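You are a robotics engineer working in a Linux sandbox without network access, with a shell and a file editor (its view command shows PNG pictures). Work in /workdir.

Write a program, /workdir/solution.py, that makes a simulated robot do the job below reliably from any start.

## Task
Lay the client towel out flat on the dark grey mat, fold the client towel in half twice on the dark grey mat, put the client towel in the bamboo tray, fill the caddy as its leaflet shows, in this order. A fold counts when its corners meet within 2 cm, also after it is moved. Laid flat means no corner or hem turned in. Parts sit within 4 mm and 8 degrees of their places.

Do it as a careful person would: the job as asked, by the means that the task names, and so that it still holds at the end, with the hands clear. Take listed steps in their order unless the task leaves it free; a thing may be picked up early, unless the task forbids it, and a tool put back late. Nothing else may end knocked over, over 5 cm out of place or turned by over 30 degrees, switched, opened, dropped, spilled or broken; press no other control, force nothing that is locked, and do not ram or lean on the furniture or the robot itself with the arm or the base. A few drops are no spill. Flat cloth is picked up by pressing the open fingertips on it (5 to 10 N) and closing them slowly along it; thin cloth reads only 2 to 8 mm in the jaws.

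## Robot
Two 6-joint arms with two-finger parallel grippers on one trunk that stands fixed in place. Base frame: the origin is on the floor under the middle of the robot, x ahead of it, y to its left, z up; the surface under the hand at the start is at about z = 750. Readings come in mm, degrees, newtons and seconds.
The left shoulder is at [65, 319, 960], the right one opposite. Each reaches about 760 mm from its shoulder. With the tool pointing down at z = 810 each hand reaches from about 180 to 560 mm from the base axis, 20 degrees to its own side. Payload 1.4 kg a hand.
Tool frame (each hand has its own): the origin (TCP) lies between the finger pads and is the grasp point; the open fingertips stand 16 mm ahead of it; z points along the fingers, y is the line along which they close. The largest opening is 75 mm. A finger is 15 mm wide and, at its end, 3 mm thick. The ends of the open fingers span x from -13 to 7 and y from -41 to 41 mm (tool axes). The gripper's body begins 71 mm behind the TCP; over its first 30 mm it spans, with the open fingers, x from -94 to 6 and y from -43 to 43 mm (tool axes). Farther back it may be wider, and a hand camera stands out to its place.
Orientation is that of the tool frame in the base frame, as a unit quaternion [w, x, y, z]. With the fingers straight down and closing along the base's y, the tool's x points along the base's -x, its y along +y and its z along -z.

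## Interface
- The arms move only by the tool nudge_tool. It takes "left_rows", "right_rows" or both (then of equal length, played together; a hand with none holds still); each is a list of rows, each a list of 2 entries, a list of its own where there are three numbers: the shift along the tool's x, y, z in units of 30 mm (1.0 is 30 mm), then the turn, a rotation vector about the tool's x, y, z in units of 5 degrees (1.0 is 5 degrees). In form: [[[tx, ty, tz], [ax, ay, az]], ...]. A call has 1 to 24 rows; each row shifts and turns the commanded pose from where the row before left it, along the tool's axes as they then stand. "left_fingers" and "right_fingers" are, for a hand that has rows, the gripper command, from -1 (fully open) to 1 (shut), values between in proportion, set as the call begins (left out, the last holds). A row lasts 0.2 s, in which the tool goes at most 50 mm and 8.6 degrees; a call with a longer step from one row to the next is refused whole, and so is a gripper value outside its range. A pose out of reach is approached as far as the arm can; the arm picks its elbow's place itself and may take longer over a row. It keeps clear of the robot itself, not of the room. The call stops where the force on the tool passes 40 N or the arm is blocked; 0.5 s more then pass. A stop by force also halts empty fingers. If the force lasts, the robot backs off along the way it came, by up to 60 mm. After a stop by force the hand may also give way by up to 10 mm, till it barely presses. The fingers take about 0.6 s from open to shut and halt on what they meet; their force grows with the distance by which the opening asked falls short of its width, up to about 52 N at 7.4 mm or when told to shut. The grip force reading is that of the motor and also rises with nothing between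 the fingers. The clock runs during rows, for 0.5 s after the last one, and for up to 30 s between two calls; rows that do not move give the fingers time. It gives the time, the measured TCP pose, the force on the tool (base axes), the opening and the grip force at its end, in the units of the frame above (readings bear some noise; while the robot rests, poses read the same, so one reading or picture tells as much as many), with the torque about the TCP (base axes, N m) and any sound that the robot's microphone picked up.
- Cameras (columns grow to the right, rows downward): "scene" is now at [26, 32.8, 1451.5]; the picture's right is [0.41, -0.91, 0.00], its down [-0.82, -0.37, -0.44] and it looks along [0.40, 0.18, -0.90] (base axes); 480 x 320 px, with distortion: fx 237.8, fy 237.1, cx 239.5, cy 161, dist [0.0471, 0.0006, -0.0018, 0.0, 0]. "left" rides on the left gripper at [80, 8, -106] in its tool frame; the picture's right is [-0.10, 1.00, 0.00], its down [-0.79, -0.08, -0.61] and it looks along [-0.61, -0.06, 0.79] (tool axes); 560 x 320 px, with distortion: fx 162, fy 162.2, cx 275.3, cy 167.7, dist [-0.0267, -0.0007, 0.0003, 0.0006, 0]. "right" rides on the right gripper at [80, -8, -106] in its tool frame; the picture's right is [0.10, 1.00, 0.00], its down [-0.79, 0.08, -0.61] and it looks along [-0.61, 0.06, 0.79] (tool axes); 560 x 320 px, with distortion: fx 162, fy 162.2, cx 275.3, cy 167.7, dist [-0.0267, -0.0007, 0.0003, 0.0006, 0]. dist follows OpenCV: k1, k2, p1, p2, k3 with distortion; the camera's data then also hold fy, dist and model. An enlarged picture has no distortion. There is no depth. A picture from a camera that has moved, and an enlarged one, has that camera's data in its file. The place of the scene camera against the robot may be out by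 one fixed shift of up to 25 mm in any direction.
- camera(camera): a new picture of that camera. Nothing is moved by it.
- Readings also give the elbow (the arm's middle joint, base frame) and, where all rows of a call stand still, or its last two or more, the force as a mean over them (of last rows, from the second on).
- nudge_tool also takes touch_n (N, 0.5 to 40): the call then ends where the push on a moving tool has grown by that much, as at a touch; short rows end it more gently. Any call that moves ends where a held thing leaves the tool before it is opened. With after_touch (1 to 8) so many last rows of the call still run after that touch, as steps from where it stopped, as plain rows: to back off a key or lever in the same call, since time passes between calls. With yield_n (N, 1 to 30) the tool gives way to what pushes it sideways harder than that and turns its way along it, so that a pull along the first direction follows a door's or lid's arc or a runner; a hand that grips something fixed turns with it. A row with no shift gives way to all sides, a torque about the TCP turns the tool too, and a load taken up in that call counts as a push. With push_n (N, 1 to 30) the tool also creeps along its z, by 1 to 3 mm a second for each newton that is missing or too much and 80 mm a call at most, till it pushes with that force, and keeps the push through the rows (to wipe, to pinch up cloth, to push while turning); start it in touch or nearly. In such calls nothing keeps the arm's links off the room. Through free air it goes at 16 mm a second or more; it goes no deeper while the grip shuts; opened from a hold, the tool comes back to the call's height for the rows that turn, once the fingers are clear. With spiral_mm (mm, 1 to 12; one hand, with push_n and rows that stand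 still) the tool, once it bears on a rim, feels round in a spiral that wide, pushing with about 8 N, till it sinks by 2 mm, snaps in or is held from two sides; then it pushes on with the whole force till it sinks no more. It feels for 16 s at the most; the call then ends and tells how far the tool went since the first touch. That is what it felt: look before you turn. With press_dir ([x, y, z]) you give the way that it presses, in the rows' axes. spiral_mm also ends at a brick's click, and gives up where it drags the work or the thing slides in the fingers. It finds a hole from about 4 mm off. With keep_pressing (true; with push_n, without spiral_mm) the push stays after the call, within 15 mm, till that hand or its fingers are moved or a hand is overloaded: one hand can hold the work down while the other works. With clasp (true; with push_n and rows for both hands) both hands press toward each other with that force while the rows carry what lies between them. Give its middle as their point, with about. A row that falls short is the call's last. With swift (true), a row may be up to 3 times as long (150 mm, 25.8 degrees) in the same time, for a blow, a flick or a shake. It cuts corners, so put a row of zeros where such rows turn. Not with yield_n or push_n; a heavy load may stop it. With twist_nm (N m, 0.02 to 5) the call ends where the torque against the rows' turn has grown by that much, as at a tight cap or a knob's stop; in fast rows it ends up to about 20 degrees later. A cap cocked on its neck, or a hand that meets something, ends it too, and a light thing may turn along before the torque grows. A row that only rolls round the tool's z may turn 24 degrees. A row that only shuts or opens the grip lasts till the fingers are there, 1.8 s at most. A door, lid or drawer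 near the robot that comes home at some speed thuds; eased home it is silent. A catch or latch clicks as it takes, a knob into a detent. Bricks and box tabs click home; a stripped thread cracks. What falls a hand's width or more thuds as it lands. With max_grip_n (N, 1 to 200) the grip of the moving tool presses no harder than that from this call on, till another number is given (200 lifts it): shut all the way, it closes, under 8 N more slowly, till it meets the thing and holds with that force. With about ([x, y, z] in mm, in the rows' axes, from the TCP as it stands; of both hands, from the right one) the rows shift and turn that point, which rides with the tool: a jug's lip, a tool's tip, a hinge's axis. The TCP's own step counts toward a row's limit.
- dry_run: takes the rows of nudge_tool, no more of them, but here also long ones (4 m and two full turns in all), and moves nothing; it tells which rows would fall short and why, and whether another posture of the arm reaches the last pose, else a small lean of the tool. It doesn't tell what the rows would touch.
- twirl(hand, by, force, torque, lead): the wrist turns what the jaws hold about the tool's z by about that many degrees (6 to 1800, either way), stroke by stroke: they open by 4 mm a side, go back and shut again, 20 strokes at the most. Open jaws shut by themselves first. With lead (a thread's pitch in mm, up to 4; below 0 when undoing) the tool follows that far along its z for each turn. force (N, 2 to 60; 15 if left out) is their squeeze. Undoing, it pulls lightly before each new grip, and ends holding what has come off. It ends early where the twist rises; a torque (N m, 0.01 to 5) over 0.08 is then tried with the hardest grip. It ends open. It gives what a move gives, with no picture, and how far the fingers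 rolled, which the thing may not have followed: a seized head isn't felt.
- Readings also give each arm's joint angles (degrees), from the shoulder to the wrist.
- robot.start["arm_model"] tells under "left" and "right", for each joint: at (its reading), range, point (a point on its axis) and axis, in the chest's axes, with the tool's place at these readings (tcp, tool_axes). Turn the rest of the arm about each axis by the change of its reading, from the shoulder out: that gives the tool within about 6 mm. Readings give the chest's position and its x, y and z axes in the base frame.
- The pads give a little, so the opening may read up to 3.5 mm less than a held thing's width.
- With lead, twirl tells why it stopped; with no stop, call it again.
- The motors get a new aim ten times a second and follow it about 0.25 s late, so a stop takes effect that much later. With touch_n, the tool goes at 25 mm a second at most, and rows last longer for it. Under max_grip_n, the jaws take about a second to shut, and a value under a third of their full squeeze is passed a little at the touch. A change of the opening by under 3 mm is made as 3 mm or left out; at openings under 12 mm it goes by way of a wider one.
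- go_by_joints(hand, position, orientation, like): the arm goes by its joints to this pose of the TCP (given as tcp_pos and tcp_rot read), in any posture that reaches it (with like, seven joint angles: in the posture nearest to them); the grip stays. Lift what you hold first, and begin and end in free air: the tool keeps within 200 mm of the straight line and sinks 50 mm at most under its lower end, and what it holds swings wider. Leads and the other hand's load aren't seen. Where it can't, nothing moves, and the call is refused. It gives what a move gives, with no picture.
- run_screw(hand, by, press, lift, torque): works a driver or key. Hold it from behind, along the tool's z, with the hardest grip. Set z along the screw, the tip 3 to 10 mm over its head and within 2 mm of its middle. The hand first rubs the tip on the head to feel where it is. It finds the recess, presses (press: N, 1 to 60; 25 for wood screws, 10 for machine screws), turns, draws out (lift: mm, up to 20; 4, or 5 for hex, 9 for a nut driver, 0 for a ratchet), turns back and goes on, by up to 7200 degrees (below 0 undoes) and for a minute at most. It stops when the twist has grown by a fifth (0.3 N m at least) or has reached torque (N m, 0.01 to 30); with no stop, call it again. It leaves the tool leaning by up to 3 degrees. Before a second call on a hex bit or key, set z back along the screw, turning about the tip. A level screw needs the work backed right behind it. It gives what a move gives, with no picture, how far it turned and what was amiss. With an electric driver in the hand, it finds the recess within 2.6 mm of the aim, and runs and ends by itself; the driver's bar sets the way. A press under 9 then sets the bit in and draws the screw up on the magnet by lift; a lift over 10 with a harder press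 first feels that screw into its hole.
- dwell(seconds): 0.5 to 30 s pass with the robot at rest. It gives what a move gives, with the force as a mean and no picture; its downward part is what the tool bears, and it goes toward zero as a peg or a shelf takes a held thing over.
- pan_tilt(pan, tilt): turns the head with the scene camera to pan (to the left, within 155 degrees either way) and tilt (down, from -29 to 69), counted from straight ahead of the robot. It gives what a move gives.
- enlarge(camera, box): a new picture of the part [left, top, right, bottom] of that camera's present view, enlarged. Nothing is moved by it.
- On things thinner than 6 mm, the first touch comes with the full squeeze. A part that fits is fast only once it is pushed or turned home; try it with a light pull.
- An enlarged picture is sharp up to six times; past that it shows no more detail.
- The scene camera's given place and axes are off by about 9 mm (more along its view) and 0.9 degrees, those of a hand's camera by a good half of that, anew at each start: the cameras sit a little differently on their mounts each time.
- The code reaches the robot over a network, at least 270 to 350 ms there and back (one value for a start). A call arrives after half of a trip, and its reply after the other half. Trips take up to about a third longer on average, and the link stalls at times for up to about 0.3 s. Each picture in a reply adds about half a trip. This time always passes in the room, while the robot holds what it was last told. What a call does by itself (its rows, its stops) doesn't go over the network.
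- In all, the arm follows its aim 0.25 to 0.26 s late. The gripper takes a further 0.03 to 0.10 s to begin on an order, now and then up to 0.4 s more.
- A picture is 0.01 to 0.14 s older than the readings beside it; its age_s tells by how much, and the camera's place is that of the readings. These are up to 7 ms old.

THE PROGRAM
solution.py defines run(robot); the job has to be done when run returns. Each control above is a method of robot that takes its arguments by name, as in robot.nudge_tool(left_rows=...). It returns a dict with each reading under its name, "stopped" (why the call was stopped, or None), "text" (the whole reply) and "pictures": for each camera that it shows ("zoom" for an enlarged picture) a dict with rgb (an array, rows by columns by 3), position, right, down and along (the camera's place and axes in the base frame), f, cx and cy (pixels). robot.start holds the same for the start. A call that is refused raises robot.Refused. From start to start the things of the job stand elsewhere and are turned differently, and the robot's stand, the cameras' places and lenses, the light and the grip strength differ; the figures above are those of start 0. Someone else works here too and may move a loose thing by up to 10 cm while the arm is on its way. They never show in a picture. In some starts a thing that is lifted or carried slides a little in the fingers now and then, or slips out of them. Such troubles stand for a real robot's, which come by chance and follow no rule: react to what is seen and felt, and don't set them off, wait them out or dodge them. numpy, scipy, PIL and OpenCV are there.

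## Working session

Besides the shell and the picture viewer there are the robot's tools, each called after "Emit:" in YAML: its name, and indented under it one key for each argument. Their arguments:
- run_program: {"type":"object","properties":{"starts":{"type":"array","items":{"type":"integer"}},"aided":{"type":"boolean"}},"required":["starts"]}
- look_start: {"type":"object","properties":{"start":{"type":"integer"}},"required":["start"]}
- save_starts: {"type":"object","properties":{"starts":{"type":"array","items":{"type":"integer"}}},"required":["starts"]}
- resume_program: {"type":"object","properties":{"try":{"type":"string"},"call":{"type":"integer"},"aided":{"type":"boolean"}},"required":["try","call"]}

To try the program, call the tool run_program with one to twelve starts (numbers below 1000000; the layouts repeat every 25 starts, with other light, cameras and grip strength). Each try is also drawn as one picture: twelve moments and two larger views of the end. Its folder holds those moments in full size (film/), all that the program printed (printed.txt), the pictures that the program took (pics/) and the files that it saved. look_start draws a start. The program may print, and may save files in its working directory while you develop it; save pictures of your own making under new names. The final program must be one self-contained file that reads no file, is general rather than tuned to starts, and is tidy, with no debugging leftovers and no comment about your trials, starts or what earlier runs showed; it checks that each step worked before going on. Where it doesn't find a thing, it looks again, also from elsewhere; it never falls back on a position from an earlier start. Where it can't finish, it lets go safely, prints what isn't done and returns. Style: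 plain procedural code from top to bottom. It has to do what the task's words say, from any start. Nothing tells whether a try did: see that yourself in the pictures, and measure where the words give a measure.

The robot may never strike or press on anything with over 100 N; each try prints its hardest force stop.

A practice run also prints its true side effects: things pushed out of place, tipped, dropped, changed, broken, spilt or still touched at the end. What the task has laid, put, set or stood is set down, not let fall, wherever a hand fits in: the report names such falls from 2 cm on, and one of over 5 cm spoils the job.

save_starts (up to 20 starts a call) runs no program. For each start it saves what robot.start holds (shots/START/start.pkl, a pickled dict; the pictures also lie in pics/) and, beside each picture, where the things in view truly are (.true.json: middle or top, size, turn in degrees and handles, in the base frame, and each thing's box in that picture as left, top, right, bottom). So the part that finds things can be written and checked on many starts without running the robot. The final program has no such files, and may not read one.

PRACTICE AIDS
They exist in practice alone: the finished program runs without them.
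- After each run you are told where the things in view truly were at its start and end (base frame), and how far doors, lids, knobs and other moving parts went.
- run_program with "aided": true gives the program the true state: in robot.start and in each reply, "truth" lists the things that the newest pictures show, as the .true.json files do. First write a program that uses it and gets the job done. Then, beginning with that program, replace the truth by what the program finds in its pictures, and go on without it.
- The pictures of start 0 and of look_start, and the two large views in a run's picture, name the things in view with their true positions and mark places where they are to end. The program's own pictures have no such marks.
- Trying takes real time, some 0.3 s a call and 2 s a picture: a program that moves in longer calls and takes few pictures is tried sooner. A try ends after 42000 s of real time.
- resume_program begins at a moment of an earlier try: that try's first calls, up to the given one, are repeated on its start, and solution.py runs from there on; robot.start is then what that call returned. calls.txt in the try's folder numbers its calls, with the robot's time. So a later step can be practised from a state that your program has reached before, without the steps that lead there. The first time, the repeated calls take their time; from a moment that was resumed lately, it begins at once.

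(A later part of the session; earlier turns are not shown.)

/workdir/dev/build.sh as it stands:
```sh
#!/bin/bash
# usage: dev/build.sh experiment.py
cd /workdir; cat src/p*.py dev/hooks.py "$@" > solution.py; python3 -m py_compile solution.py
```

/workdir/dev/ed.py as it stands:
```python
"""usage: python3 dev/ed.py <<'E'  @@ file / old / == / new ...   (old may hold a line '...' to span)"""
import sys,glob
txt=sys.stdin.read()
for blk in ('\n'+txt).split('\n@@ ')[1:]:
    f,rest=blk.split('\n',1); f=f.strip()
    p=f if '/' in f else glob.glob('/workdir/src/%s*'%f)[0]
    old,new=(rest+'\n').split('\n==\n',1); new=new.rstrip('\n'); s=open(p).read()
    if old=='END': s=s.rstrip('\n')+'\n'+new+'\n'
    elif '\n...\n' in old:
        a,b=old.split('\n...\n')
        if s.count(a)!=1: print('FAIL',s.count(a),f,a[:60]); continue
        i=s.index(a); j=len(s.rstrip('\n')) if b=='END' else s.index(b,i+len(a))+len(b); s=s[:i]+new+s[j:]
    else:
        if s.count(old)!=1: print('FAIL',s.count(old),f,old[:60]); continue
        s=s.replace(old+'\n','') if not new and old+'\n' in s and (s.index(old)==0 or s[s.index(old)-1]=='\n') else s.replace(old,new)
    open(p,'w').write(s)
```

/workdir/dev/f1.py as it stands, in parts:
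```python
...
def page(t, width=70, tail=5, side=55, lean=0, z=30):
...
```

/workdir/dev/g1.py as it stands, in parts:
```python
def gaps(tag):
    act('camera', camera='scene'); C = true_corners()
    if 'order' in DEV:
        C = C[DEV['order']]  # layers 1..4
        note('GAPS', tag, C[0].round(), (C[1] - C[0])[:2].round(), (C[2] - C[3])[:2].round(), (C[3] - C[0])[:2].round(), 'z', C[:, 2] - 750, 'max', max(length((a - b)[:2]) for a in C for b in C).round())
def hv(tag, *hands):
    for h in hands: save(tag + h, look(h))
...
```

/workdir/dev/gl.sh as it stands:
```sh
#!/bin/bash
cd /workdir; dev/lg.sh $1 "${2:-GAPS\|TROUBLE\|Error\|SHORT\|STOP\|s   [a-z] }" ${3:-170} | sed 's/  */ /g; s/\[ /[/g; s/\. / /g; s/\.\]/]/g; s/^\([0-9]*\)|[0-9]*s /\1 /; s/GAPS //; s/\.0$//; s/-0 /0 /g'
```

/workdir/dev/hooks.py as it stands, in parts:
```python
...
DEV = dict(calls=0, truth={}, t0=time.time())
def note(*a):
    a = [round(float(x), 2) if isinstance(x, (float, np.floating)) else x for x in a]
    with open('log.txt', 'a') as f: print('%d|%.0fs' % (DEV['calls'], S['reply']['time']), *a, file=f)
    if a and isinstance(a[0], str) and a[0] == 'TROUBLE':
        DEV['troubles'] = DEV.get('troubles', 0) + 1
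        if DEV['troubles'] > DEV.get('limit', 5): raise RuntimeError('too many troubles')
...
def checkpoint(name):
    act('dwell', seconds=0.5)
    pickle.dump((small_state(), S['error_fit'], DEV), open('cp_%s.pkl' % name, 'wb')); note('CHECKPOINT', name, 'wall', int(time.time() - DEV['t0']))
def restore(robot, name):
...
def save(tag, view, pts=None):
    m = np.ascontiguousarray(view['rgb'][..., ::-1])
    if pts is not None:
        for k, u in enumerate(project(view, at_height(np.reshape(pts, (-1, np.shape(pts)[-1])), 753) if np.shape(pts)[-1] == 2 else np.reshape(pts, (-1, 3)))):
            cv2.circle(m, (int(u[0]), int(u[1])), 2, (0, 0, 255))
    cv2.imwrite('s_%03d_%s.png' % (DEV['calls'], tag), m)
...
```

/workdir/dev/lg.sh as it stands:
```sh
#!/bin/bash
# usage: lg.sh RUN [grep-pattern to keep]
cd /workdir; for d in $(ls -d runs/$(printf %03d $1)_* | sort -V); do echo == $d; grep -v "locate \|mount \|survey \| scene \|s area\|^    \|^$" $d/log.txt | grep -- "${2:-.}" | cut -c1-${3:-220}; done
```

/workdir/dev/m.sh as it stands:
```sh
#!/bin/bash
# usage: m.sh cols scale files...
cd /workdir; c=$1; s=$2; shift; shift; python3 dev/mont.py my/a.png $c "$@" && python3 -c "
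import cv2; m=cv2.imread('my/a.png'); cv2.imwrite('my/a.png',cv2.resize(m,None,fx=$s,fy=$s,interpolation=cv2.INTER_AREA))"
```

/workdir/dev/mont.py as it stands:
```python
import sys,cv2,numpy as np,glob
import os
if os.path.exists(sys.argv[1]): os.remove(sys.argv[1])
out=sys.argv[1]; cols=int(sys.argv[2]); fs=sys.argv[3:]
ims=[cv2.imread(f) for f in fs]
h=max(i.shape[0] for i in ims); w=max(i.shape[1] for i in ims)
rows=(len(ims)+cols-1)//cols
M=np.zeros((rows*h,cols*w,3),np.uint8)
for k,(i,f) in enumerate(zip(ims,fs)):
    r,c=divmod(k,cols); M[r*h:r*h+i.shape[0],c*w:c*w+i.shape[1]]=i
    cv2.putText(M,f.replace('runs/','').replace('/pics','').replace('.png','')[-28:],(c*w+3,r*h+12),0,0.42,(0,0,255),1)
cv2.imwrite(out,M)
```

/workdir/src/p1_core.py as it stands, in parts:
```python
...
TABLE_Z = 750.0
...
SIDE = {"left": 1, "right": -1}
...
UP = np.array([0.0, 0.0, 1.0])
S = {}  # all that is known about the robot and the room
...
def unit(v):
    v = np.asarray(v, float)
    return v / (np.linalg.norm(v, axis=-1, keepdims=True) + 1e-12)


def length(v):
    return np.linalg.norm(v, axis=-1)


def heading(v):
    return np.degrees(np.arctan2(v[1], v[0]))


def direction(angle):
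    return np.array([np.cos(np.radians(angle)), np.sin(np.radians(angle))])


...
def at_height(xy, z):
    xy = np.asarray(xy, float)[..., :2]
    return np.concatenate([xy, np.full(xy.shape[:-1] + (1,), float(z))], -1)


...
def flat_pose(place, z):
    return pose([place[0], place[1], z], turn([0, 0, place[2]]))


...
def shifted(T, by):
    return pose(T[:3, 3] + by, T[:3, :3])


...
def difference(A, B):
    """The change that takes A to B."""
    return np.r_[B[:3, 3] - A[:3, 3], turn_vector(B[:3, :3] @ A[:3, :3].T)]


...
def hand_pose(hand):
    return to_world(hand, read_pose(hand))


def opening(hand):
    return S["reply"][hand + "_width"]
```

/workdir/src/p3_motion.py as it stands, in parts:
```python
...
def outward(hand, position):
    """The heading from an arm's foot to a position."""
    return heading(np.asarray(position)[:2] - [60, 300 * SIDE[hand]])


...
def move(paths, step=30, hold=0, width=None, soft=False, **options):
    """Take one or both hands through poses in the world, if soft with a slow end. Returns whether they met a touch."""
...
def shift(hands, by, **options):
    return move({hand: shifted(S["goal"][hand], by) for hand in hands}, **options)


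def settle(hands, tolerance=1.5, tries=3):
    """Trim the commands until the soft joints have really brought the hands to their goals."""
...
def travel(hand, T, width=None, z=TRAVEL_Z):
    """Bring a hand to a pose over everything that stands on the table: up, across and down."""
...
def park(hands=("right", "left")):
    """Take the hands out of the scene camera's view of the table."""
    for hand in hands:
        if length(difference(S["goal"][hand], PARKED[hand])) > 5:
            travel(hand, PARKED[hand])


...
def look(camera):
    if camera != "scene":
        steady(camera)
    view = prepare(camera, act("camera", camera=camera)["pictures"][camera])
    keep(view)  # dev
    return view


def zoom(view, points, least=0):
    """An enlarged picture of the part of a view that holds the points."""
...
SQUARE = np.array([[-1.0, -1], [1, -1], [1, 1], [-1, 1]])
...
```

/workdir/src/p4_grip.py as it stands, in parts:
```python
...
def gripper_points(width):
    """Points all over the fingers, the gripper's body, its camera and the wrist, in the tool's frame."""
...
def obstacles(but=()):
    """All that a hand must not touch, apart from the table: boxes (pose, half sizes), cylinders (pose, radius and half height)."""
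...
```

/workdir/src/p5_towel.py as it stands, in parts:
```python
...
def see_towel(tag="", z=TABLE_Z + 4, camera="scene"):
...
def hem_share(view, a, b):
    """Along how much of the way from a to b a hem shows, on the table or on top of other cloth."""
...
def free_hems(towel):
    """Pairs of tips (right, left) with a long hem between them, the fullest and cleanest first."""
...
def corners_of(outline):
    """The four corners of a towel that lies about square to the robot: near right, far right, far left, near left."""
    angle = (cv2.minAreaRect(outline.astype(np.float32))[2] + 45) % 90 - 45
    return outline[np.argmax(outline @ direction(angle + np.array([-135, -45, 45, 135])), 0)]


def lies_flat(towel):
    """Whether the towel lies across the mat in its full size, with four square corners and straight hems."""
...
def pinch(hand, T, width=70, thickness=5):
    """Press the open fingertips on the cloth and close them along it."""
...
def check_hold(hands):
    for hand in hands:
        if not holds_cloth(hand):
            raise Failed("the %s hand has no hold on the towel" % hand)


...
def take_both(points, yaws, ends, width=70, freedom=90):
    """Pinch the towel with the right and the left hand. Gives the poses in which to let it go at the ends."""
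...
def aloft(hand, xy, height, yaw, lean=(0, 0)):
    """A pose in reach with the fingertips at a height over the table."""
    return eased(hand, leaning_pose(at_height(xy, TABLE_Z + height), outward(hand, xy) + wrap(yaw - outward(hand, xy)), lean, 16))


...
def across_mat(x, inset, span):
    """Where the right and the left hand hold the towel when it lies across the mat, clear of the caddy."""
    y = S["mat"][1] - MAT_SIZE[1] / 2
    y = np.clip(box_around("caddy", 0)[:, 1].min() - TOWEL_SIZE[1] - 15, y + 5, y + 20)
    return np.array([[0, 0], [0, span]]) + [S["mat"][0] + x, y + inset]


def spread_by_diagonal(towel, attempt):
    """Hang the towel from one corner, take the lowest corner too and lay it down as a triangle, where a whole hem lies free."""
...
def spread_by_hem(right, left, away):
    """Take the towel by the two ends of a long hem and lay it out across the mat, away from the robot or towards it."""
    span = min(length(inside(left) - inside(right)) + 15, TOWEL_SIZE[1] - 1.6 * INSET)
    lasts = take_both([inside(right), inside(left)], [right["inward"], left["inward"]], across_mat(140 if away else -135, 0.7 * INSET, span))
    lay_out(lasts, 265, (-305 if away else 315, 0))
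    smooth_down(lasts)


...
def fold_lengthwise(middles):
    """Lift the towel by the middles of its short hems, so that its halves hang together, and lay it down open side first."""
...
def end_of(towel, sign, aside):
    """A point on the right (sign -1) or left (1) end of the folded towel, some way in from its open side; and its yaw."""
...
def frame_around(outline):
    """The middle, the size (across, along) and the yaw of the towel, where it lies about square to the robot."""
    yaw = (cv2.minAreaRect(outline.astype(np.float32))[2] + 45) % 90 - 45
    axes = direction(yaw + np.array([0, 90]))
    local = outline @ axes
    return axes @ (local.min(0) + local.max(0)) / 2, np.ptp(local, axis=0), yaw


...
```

View /workdir/my/a.png

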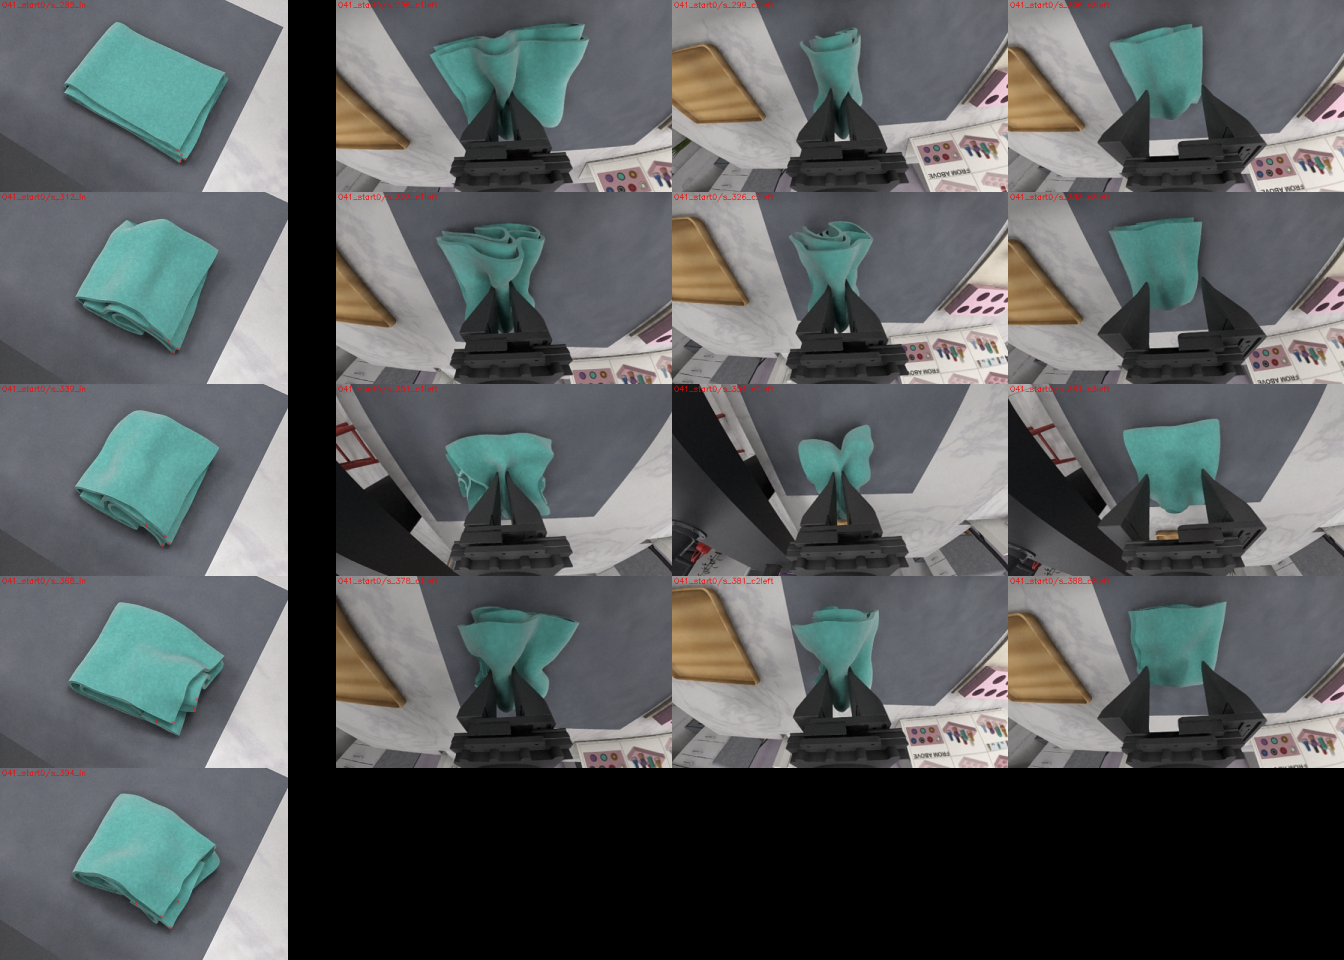

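```bash
cd /workdir && python3 dev/ed.py <<'E'
@@ p5
    tip, points, solids, out = at_height(xy, TABLE_Z), gripper_points(70), obstacles(), outward(hand, xy)
==
    tip, points, out = at_height(xy, TABLE_Z), gripper_points(70), outward(hand, xy)
    solids = obstacles() + [(flat_pose(S["mat"] + [0, 430, 0], TABLE_Z), [400, 200, 96])]  # wherever a part may stand
@@ p5
def smooth_down(lasts):
...
def lay_out(lasts, depth, run_in):
==
def smooth_down(lasts, width, pull):
    """Set the pinched cloth down, stroke the fingertips apart on it, and draw it taut by pull along x."""
    move({hand: shifted(T, UP) for hand, T in lasts.items()}, step=5, hold=1)
    note("down", *[difference(T, hand_pose(hand))[:3] for hand, T in lasts.items()])  # dev
    shift(list(lasts), 0, hold=2, width=width)
    move({hand: [shifted(T, [pull, abs(pull) / 7 * SIDE[hand], z]) for z in (1, 1, 50)] for hand, T in lasts.items()}, step=10)


def lay_out(lasts, depth, run_in):
@@ p5
    smooth_down({"right": right, "left": left})
==
    smooth_down({"right": right, "left": left}, 70, 0)
@@ p5
    lay_out(lasts, 265, (-305 if away else 315, 0))
    smooth_down(lasts)
==
    lay_out(lasts, 285, (-305 if away else 315, 0))
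    smooth_down(lasts, 70, 0)


def spread_neatly(right, left):
    """Pinch up a ridge along the near hem, which leaves its corners as they are, and lay the towel out once more."""
    yaw = heading(left["at"] - right["at"])
    points = np.array([right["at"] + 24 * direction(yaw), left["at"] - 24 * direction(yaw)]) + 30 * direction(yaw - 90)
    lasts = take_both(points, [yaw, yaw], across_mat(-100, 24, max(length(points[1] - points[0]), 338)), 46, 20)
    lay_out(lasts, 245, (286, 0))
    smooth_down(lasts, 50, -32)
@@ p5
        hem_tries = hem_tries + 1 if hems and hems[0][0] > 0.3 else 0
        try:
            if hem_tries:
                _, right, left = hems[0]
                away = (towel["outline"].mean(0) - right["at"]) @ direction(heading(left["at"] - right["at"]) + 90) > 0
                spread_by_hem(right, left, away)
            else:
                spread_by_diagonal(towel, mishaps)
==
        hem_tries = hem_tries + 1 if hems and hems[0][0] > 0.3 else 0
        try:
            if not hem_tries:
                away = False
                spread_by_diagonal(towel, mishaps)
                continue
            _, right, left, away = max(hems, key=lambda hem: hem[0] + 0.3 * (hem[3] != away))
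            if away or towel["share"] < 0.8 or min(right["at"][0], left["at"][0]) < S["stand"] + 202:
                spread_by_hem(right, left, away)
            else:
                spread_neatly(right, left)
@@ p5
for s, a, b in hems[:3]])  # dev
==
for s, a, b, _ in hems[:3]])  # dev
@@ p5
    """Pairs of tips (right, left) with a long hem between them, the fullest and cleanest first."""
==
    """The long hems that show, the fullest and cleanest first: a score, the right and left tips, and whether it is a far hem."""
@@ p5
            found.append((hem_share(towel["view"], a["at"], b["at"]) - 3 * max(1 - share, 0) - oddness / 200, a, b))
==
            far = (towel["outline"].mean(0) - a["at"]) @ direction(heading(b["at"] - a["at"]) + 90) > 0
            found.append((hem_share(towel["view"], a["at"], b["at"]) - 3 * max(1 - share, 0) - oddness / 200, a, b, far))
@@ p5
    points = middles + 22 * np.array([along, -along])
    yaws = [heading(along) + DEV.get("skew", 0)] * 2
    lasts = take_both(points, yaws, across_mat(50, 22, length(points[1] - points[0])), 60, 0)
==
    inset = 22 + abs(DEV.get("skew", 0)) / 4
    points = middles + inset * np.array([along, -along]) + 5 * direction(heading(along) + 90)
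    yaws = [heading(along) + DEV.get("skew", 0)] * 2
    lasts = take_both(points, yaws, across_mat(50, inset, length(points[1] - points[0])), 62, 0)
@@ p5
def fold_crosswise(strip):
...
def slide_tray(place):
==
def fold_crosswise(strip):
    """Pinch the strip's right end and turn it over on to the left end like a page."""
    aside, over = DEV.get("aside", 52), DEV.get("over", -3)
    start, yaw = end_of(strip, -1, aside)
    way = direction(yaw + 90)
    pinch("left", aloft("left", start + (35 + DEV.get("ftail", 5)) * way, 0, yaw))
    gaps("f2pinched")  # dev
    move({"left": [aloft("left", start + far * way, height, yaw) for far, height in ((45, 40), (85, 100), (150, 122))]}, step=14)
    check_hold(["left"])
    end, yaw = end_of(see_towel("mid", TABLE_Z + 7, "left"), 1, aside)
    note("ENDS", start, end, yaw, "w", opening("left")); over -= DEV.get("ftail", 5) - 5  # dev
    way = direction(yaw + 90)
    move({"left": [aloft("left", end + (over - short) * way, height, yaw) for short, height in ((195, 122), (135, 95), (95, 58), (80, 30))]}, step=14, soft=True)
    settle(["left"], 2)
    check_hold(["left"])
    gaps("f2laid")  # dev
    shift(["left"], at_height(32 * way, 0), step=11, width=75, hold=2)
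    shift(["left"], at_height(45 * way, 4), step=8)


def slide_stack(stack, xy):
    """Slide the folded towel to a place under the left fingertips, and set it square."""
    middle, _, yaw = frame_around(stack["outline"])
    travel("left", aloft("left", middle, 50, yaw), width=75)
    settle(["left"], 2)
    move({"left": aloft("left", middle, 14, yaw)}, step=6, hold=1)
    move({"left": aloft("left", xy, 14, 0)}, step=12, hold=1)
    shift(["left"], 50 * UP, step=15)


def slide_tray(place):
E
cat > dev/r.py <<'E'

def run(robot):
    restore(robot, 'flat0')
    try:
        t = see_towel('state'); h = [h for h in free_hems(t) if not h[3]][0]; spread_neatly(h[1], h[2]); park(); t = see_towel('state'); lies_flat(t)
        c = corners_of(t['outline']); m = c[[1, 2]] + 145 * unit(c[[0, 3]] - c[[1, 2]]); checkpoint('flat1')
        DEV.update(skew=-25, aside=52, ftail=10)
        fold_lengthwise(m); park(); t = see_towel('fold1', 757); gaps('fold1'); checkpoint('strip1')
        fold_crosswise(t); park(); t = see_towel('fold2', 762); gaps('fold2')
        slide_stack(t, (S['tray'][0], S['tray'][1] + 320)); park(); see_towel('slid', 762); gaps('slid'); checkpoint('stack1')
    except Exception:
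        note(traceback.format_exc()[-600:])
E
dev/build.sh dev/g1.py dev/r.py
```

```text
(no output)
```

Emit:
resume_program:
  try: "039_start0"
  call: 213
  aided: true

```text
start 0: the program ran to its end; ended at 731 s after 107 calls; force stops 0; side effects: towel tray was pushed out of place; picture: runs/042_start0/film.png
truly, at the start (base frame, mm): client towel middle [377.0, 177.0, 774.0], its own corners [[275.0, 150.0, 753.0], [400.0, 201.0, 753.0], [509.0, 234.0, 753.0], [272.0, 138.0, 753.0]], 22% lying open; dark grey mat top [380.0, 250.0, 750.0], turned -90.0 degrees; bamboo tray top [395.0, -98.0, 754.0], turned -110.0 degrees; manicure caddy middle [445.0, 593.0, 770.0], turned -92.0 degrees; base coat bottle middle [262.0, 658.0, 797.0], turned 111.0 degrees; cherry polish bottle middle [396.0, 388.0, 789.0], turned 161.0 degrees; top coat bottle middle [210.0, 575.0, 797.0], turned -2.0 degrees; nail prep bottle middle [337.0, 662.0, 797.0], turned -92.0 degrees; small oil bottle middle [247.0, 441.0, 764.0], turned 179.0 degrees; hand cream tube middle [203.0, 621.0, 800.0], turned 87.0 degrees; nail dusting brush middle [205.0, 758.0, 765.0], turned -3.0 degrees; bamboo tray middle [395.0, -98.0, 760.0], turned -110.0 degrees; caddy board middle [345.0, 596.0, 754.0], turned -92.0 degrees
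truly, at the end (base frame, mm): client towel middle [376.0, 76.0, 763.0], its own corners [[310.0, 184.0, 758.0], [295.0, 165.0, 753.0], [327.0, 184.0, 755.0], [324.0, 147.0, 774.0]], 28% lying open; dark grey mat top [380.0, 250.0, 750.0], turned -90.0 degrees; bamboo tray top [375.0, -243.0, 754.0], turned -2.0 degrees; manicure caddy middle [445.0, 593.0, 770.0], turned -92.0 degrees; base coat bottle middle [262.0, 658.0, 797.0], turned 111.0 degrees; cherry polish bottle middle [301.0, 751.0, 789.0], turned -158.0 degrees; top coat bottle middle [210.0, 575.0, 797.0], turned -2.0 degrees; nail prep bottle middle [337.0, 662.0, 797.0], turned -92.0 degrees; small oil bottle middle [300.0, 560.0, 797.0], turned 2.0 degrees; hand cream tube middle [203.0, 621.0, 800.0], turned 87.0 degrees; nail dusting brush middle [205.0, 758.0, 765.0], turned -3.0 degrees; bamboo tray middle [375.0, -243.0, 760.0], turned -2.0 degrees; caddy board middle [345.0, 596.0, 754.0], turned -92.0 degrees
```

```bash
cd /workdir; dev/gl.sh 42 "GAPS\|Error\|TOWEL state\|TOWEL sheet\|FLAT\|ENDS\|CHECK\|SHORT"; dev/m.sh 4 0.7 runs/042_start0/s_*.png
```

```text
== runs/042_start0
215 TOWEL state [[278, 27, 753], [272, 423, 753], [561, 418, 757], [551, 44, 754]] open 0.93 top 768.0 sides [396 289 374 274]
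234 TOWEL sheet [[564, 50, 1007], [584, 435, 998], [600, 439, 777], [570, 46, 788]] open 0.12 top 1036.0 sides [386 16 394 7]
250 TOWEL state [[245, 45, 754], [246, 438, 754], [544, 436, 754], [530, 41, 753]] open 0.99 top 762.0 sides [393 298 395 285]
250 FLAT? [243.4 45.9 530.8 42.1 544.7 437 245.8 439.5] [287.4 395.2 298.9 393.7] [True, True, True, True] 9.53 -18.11
251 CHECKPOINT flat1 wall 282
268 TOWEL sheet [[198, 45, 776], [195, 431, 783], [279, 450, 781], [247, 59, 770]] open 0.2 top 917.0 sides [386 86 392 51]
283 fold1 [342 59 753] [-23 -14] [-30 -19] [2 392] z [3 3 3 4] max 407
284 CHECKPOINT strip1 wall 436
293 f2pinched [341 78 752] [-14 -24] [-32 -20] [0 359] z [2 3 3 4] max 383
296 ENDS [365 43] [360 432.1] -0.49 w 9.8
300 f2laid [345 326 768] [-29 -12] [-32 -20] [-5 106] z [18 22 3 4] max 120
308 fold2 [339 397 774] [-16 35] [-32 -19] [1 35] z [24 9 3 5] max 38
319 slid [343 156 774] [-14 37] [-32 -19] [3 37] z [24 8 3 5] max 40
320 CHECKPOINT stack1 wall 621
```

View /workdir/my/a.png

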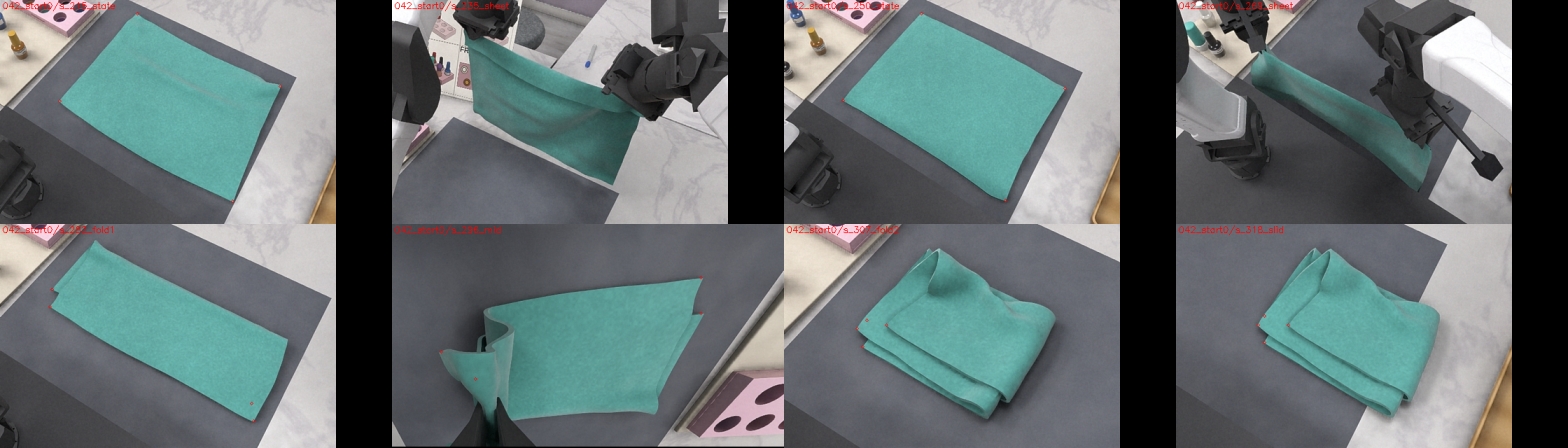

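```bash
cd /workdir && python3 - <<'E'
import re,glob,numpy as np
for d in sorted(glob.glob('runs/039_*'),key=lambda d:int(d.split('start')[1]))+['runs/042_start0']:
    T=open(d+'/log.txt').read()
    if 'GAPS fold1' not in T: continue
    seg=T[T.rindex('CHECKPOINT flat'):T.index('GAPS fold1')+90]
    C=np.array(eval(re.search(r'TOWEL sheet (\[\[.*\]\])',seg).group(1))); F=np.array(eval(re.findall(r'TOWEL state (\[\[.*\]\])',T[:T.rindex('CHECKPOINT flat')])[-1]))
    nr,fr,fl,nl=np.argmax(F[:,:2]@np.array([[-1,1,1,-1],[-1,-1,1,1]]),0)
    print(d[5:],re.findall(r'plan \w+ \S+ \[ *(\S+)',seg),'w',re.findall(r' w (\S+)',seg),'flat',(F[nr]-F[fr])[:2],(F[nl]-F[fl])[:2],'hang',C[nr]-C[fr],C[nl]-C[fl],'z',C[nr][2]-750,C[nl][2]-750,'|',re.search(r'GAPS fold1 \[.*?\] (\[.*?\] \[.*?\])',seg).group(1))
E
dev/m.sh 4 0.8 $(for s in 0 3 10; do ls runs/039_start$s/s_*sheet.png | tail -1; done) runs/042_start0/s_268_sheet.png
```

```text
039_start0 ['90.8', '90.8'] w ['4.3', '4.3'] flat [-273  -17] [-289    5] hang [-6 -6  1] [-20  -5   1] z 19 27 | [-12.  -3.] [-7. -8.]
039_start1 ['82.2', '82.2'] w ['6.2', '5.9'] flat [-273   13] [-282   -7] hang [-8  5  0] [-32   5   2] z 47 21 | [6. 5.] [-5.  4.]
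039_start2 ['93.', '93.'] w ['3.8', '4.5'] flat [-282   -9] [-294   -7] hang [-6 -3 -2] [-10  -5   2] z 17 21 | [-19.   1.] [-8. -5.]
039_start3 ['82.8', '82.8'] w ['4.0', '4.0'] flat [-287  -16] [-294    9] hang [-14   1  -1] [-19  -1   0] z 22 18 | [-12.   0.] [-7. -1.]
039_start4 ['83.9', '83.9'] w ['4.8', '4.1'] flat [-286  -15] [-295    6] hang [-12  -4  -3] [-10  -1  -2] z 21 18 | [-14.  -1.] [-11.  -2.]
039_start6 ['88.2', '88.2'] w ['4.0', '3.8'] flat [-272   21] [-285    7] hang [-10   1  -1] [-21   3  -3] z 22 23 | [-15.   3.] [-8.  1.]
039_start10 ['82.1', '82.1'] w ['4.2', '4.2'] flat [-284   27] [-282    8] hang [-16  -4   0] [-10   3   1] z 17 20 | [-16.   2.] [-14.   3.]
039_start14 ['90.2', '90.2'] w ['4.0', '4.0'] flat [-287  -13] [-294    7] hang [-6 -2  1] [-9 -2  2] z 19 22 | [-11.  -1.] [-7. -2.]
042_start0 ['63.', '63.'] w ['4.7', '4.7'] flat [-285    4] [-298    2] hang [-49 -14   6] [-84 -19   2] z 26 33 | [-23. -14.] [-30. -19.][ WARN:0@0.027] global loadsave.cpp:275 findDecoder imread_('runs/042_start0/s_268_sheet.png'): can't open/read file: check file path/integrity
Traceback (most recent call last):
  File "/workdir/dev/mont.py", line 6, in <module>
    h=max(i.shape[0] for i in ims); w=max(i.shape[1] for i in ims)
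  File "/workdir/dev/mont.py", line 6, in <genexpr>
    h=max(i.shape[0] for i in ims); w=max(i.shape[1] for i in ims)
          ^^^^^^^
AttributeError: 'NoneType' object has no attribute 'shape'
```

View /workdir/my/a.png

```text
The path /workdir/my/a.png does not exist. Please provide a valid path.
```

```bash
cd /workdir && python3 dev/ed.py <<'E'
@@ p5
    inset = 22 + abs(DEV.get("skew", 0)) / 4
    points = middles + inset * np.array([along, -along]) + 5 * direction(heading(along) + 90)
    yaws = [heading(along) + DEV.get("skew", 0)] * 2
    lasts = take_both(points, yaws, across_mat(50, inset, length(points[1] - points[0])), 62, 0)
    lay_out(lasts, 130, (-210, 0))
==
    points = middles + 22 * np.array([along, -along])
    lasts = take_both(points, [heading(along)] * 2, across_mat(50, 22, length(points[1] - points[0])), 60, 0)
    lay_out(lasts, 130, (-210, DEV.get("side", 0)))
E
cat >> dev/g1.py <<'E'
def watch(tag, y=330):
    v = look('right'); save(tag, zoom(v, [at_height([380, y] + 125 * SQUARE, z) for z in (750, 850)]))
def page(strip, aside, tail, up, down, over=-3, pics=True, width=70):
    start, yaw = end_of(strip, -1, aside); way = direction(yaw + 90)
    pinch('left', aloft('left', start + (width / 2 + tail) * way, 0, yaw), width); gaps('f2pinched'); hv('pp', 'left')
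    move({'left': [aloft('left', start + far * way, height, yaw) for far, height in up]}, step=14)
    end, yaw = end_of(see_towel('mid', TABLE_Z + 7, 'left'), 1, aside); way = direction(yaw + 90); note('ENDS', start, end, yaw, opening('left')); over -= tail + width - 75
    for short, height in down:
        move({'left': aloft('left', end + (over - short) * way, height, yaw)}, step=14, soft=height < 40)
        if pics: hv('d%d' % short, 'left'); gaps('d%d' % short)
    settle(['left'], 2)
    shift(['left'], at_height(32 * way, 0), step=11, width=75, hold=2); hv('op', 'left')
    shift(['left'], at_height(45 * way, 4), step=8)
    park(); t = see_towel('fold2', 762); gaps('fold2'); return t
E
cat > dev/r.py <<'E'

def run(robot):
    restore(robot, 'flat1'); DEV['order'] = DEV['order'][::-1]
    try:
        t = see_towel('state'); c = corners_of(t['outline']); m = (c[[1, 2]] + c[[0, 3]]) / 2; DEV['side'] = -110
        fold_lengthwise(m); park(); t = see_towel('fold1', 757); gaps('fold1'); checkpoint('strip2')
        t = page(t, 62, 8, ((45, 40), (85, 100), (150, 122)), ((195, 122), (135, 100), (95, 62), (80, 30)))
        slide_stack(t, (S['tray'][0], S['tray'][1] + 320)); park(); see_towel('slid', 762); gaps('slid'); checkpoint('stack2')
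    except Exception:
        note(traceback.format_exc()[-600:])
E
dev/build.sh dev/g1.py dev/r.py
```

```text
(no output)
```

Emit:
resume_program:
  try: "042_start0"
  call: 251
  aided: true

```text
start 0: the program ran to its end; ended at 754 s after 89 calls; force stops 0; side effects: towel tray was pushed out of place; picture: runs/043_start0/film.png
truly, at the start (base frame, mm): client towel middle [377.0, 177.0, 774.0], its own corners [[275.0, 150.0, 753.0], [400.0, 201.0, 753.0], [509.0, 234.0, 753.0], [272.0, 138.0, 753.0]], 22% lying open; dark grey mat top [380.0, 250.0, 750.0], turned -90.0 degrees; bamboo tray top [395.0, -98.0, 754.0], turned -110.0 degrees; manicure caddy middle [445.0, 593.0, 770.0], turned -92.0 degrees; base coat bottle middle [262.0, 658.0, 797.0], turned 111.0 degrees; cherry polish bottle middle [396.0, 388.0, 789.0], turned 161.0 degrees; top coat bottle middle [210.0, 575.0, 797.0], turned -2.0 degrees; nail prep bottle middle [337.0, 662.0, 797.0], turned -92.0 degrees; small oil bottle middle [247.0, 441.0, 764.0], turned 179.0 degrees; hand cream tube middle [203.0, 621.0, 800.0], turned 87.0 degrees; nail dusting brush middle [205.0, 758.0, 765.0], turned -3.0 degrees; bamboo tray middle [395.0, -98.0, 760.0], turned -110.0 degrees; caddy board middle [345.0, 596.0, 754.0], turned -92.0 degrees
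truly, at the end (base frame, mm): client towel middle [373.0, 75.0, 762.0], its own corners [[309.0, 179.0, 762.0], [294.0, 163.0, 759.0], [303.0, 168.0, 753.0], [326.0, 163.0, 771.0]], 27% lying open; dark grey mat top [380.0, 250.0, 750.0], turned -90.0 degrees; bamboo tray top [375.0, -243.0, 754.0], turned -2.0 degrees; manicure caddy middle [445.0, 593.0, 770.0], turned -92.0 degrees; base coat bottle middle [262.0, 658.0, 797.0], turned 111.0 degrees; cherry polish bottle middle [301.0, 751.0, 789.0], turned -158.0 degrees; top coat bottle middle [210.0, 575.0, 797.0], turned -2.0 degrees; nail prep bottle middle [337.0, 662.0, 797.0], turned -92.0 degrees; small oil bottle middle [300.0, 560.0, 797.0], turned 2.0 degrees; hand cream tube middle [203.0, 621.0, 800.0], turned 87.0 degrees; nail dusting brush middle [205.0, 758.0, 765.0], turned -3.0 degrees; bamboo tray middle [375.0, -243.0, 760.0], turned -2.0 degrees; caddy board middle [345.0, 596.0, 754.0], turned -92.0 degrees
```

```bash
cd /workdir; dev/gl.sh 43 "GAPS\|Error\|TOWEL sheet\|FLAT\|ENDS\|CHECK\|SHORT"; dev/m.sh 4 0.7 runs/043_start0/s_*.png
```

```text
== runs/043_start0
276 TOWEL sheet [[238, -65, 773], [228, 328, 769], [252, 332, 770], [249, -62, 775]] open 0.11 top 917.0 sides [393 24 394 11]
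292 fold1 [324 430 753] [-11 -4] [-21 2] [22 -391] z [3 9 5 3] max 392
293 CHECKPOINT strip2 wall 339
302 f2pinched [322 406 753] [-9 -5] [-10 -12] [27 -353] z [3 10 6 3] max 365
306 ENDS [382.2 39.6] [374.3 409.9] 2.07 8.6
309 d195 [321 404 753] [-9 -5] [-22 -14] [37 -218] z [3 10 108 85] max 232
312 d135 [321 404 753] [-9 -5] [-22 -14] [33 -158] z [3 10 89 65] max 172
315 d95 [321 404 753] [-9 -5] [-24 -12] [33 -121] z [3 10 51 29] max 133
318 d80 [321 404 753] [-9 -5] [-31 1] [34 -116] z [3 10 29 25] max 121
329 fold2 [322 404 753] [-9 -5] [-18 15] [24 -4] z [3 9 12 21] max 33
339 slid [322 177 753] [-9 -5] [-17 16] [23 -5] z [3 9 12 21] max 32
340 CHECKPOINT stack2 wall 626
```

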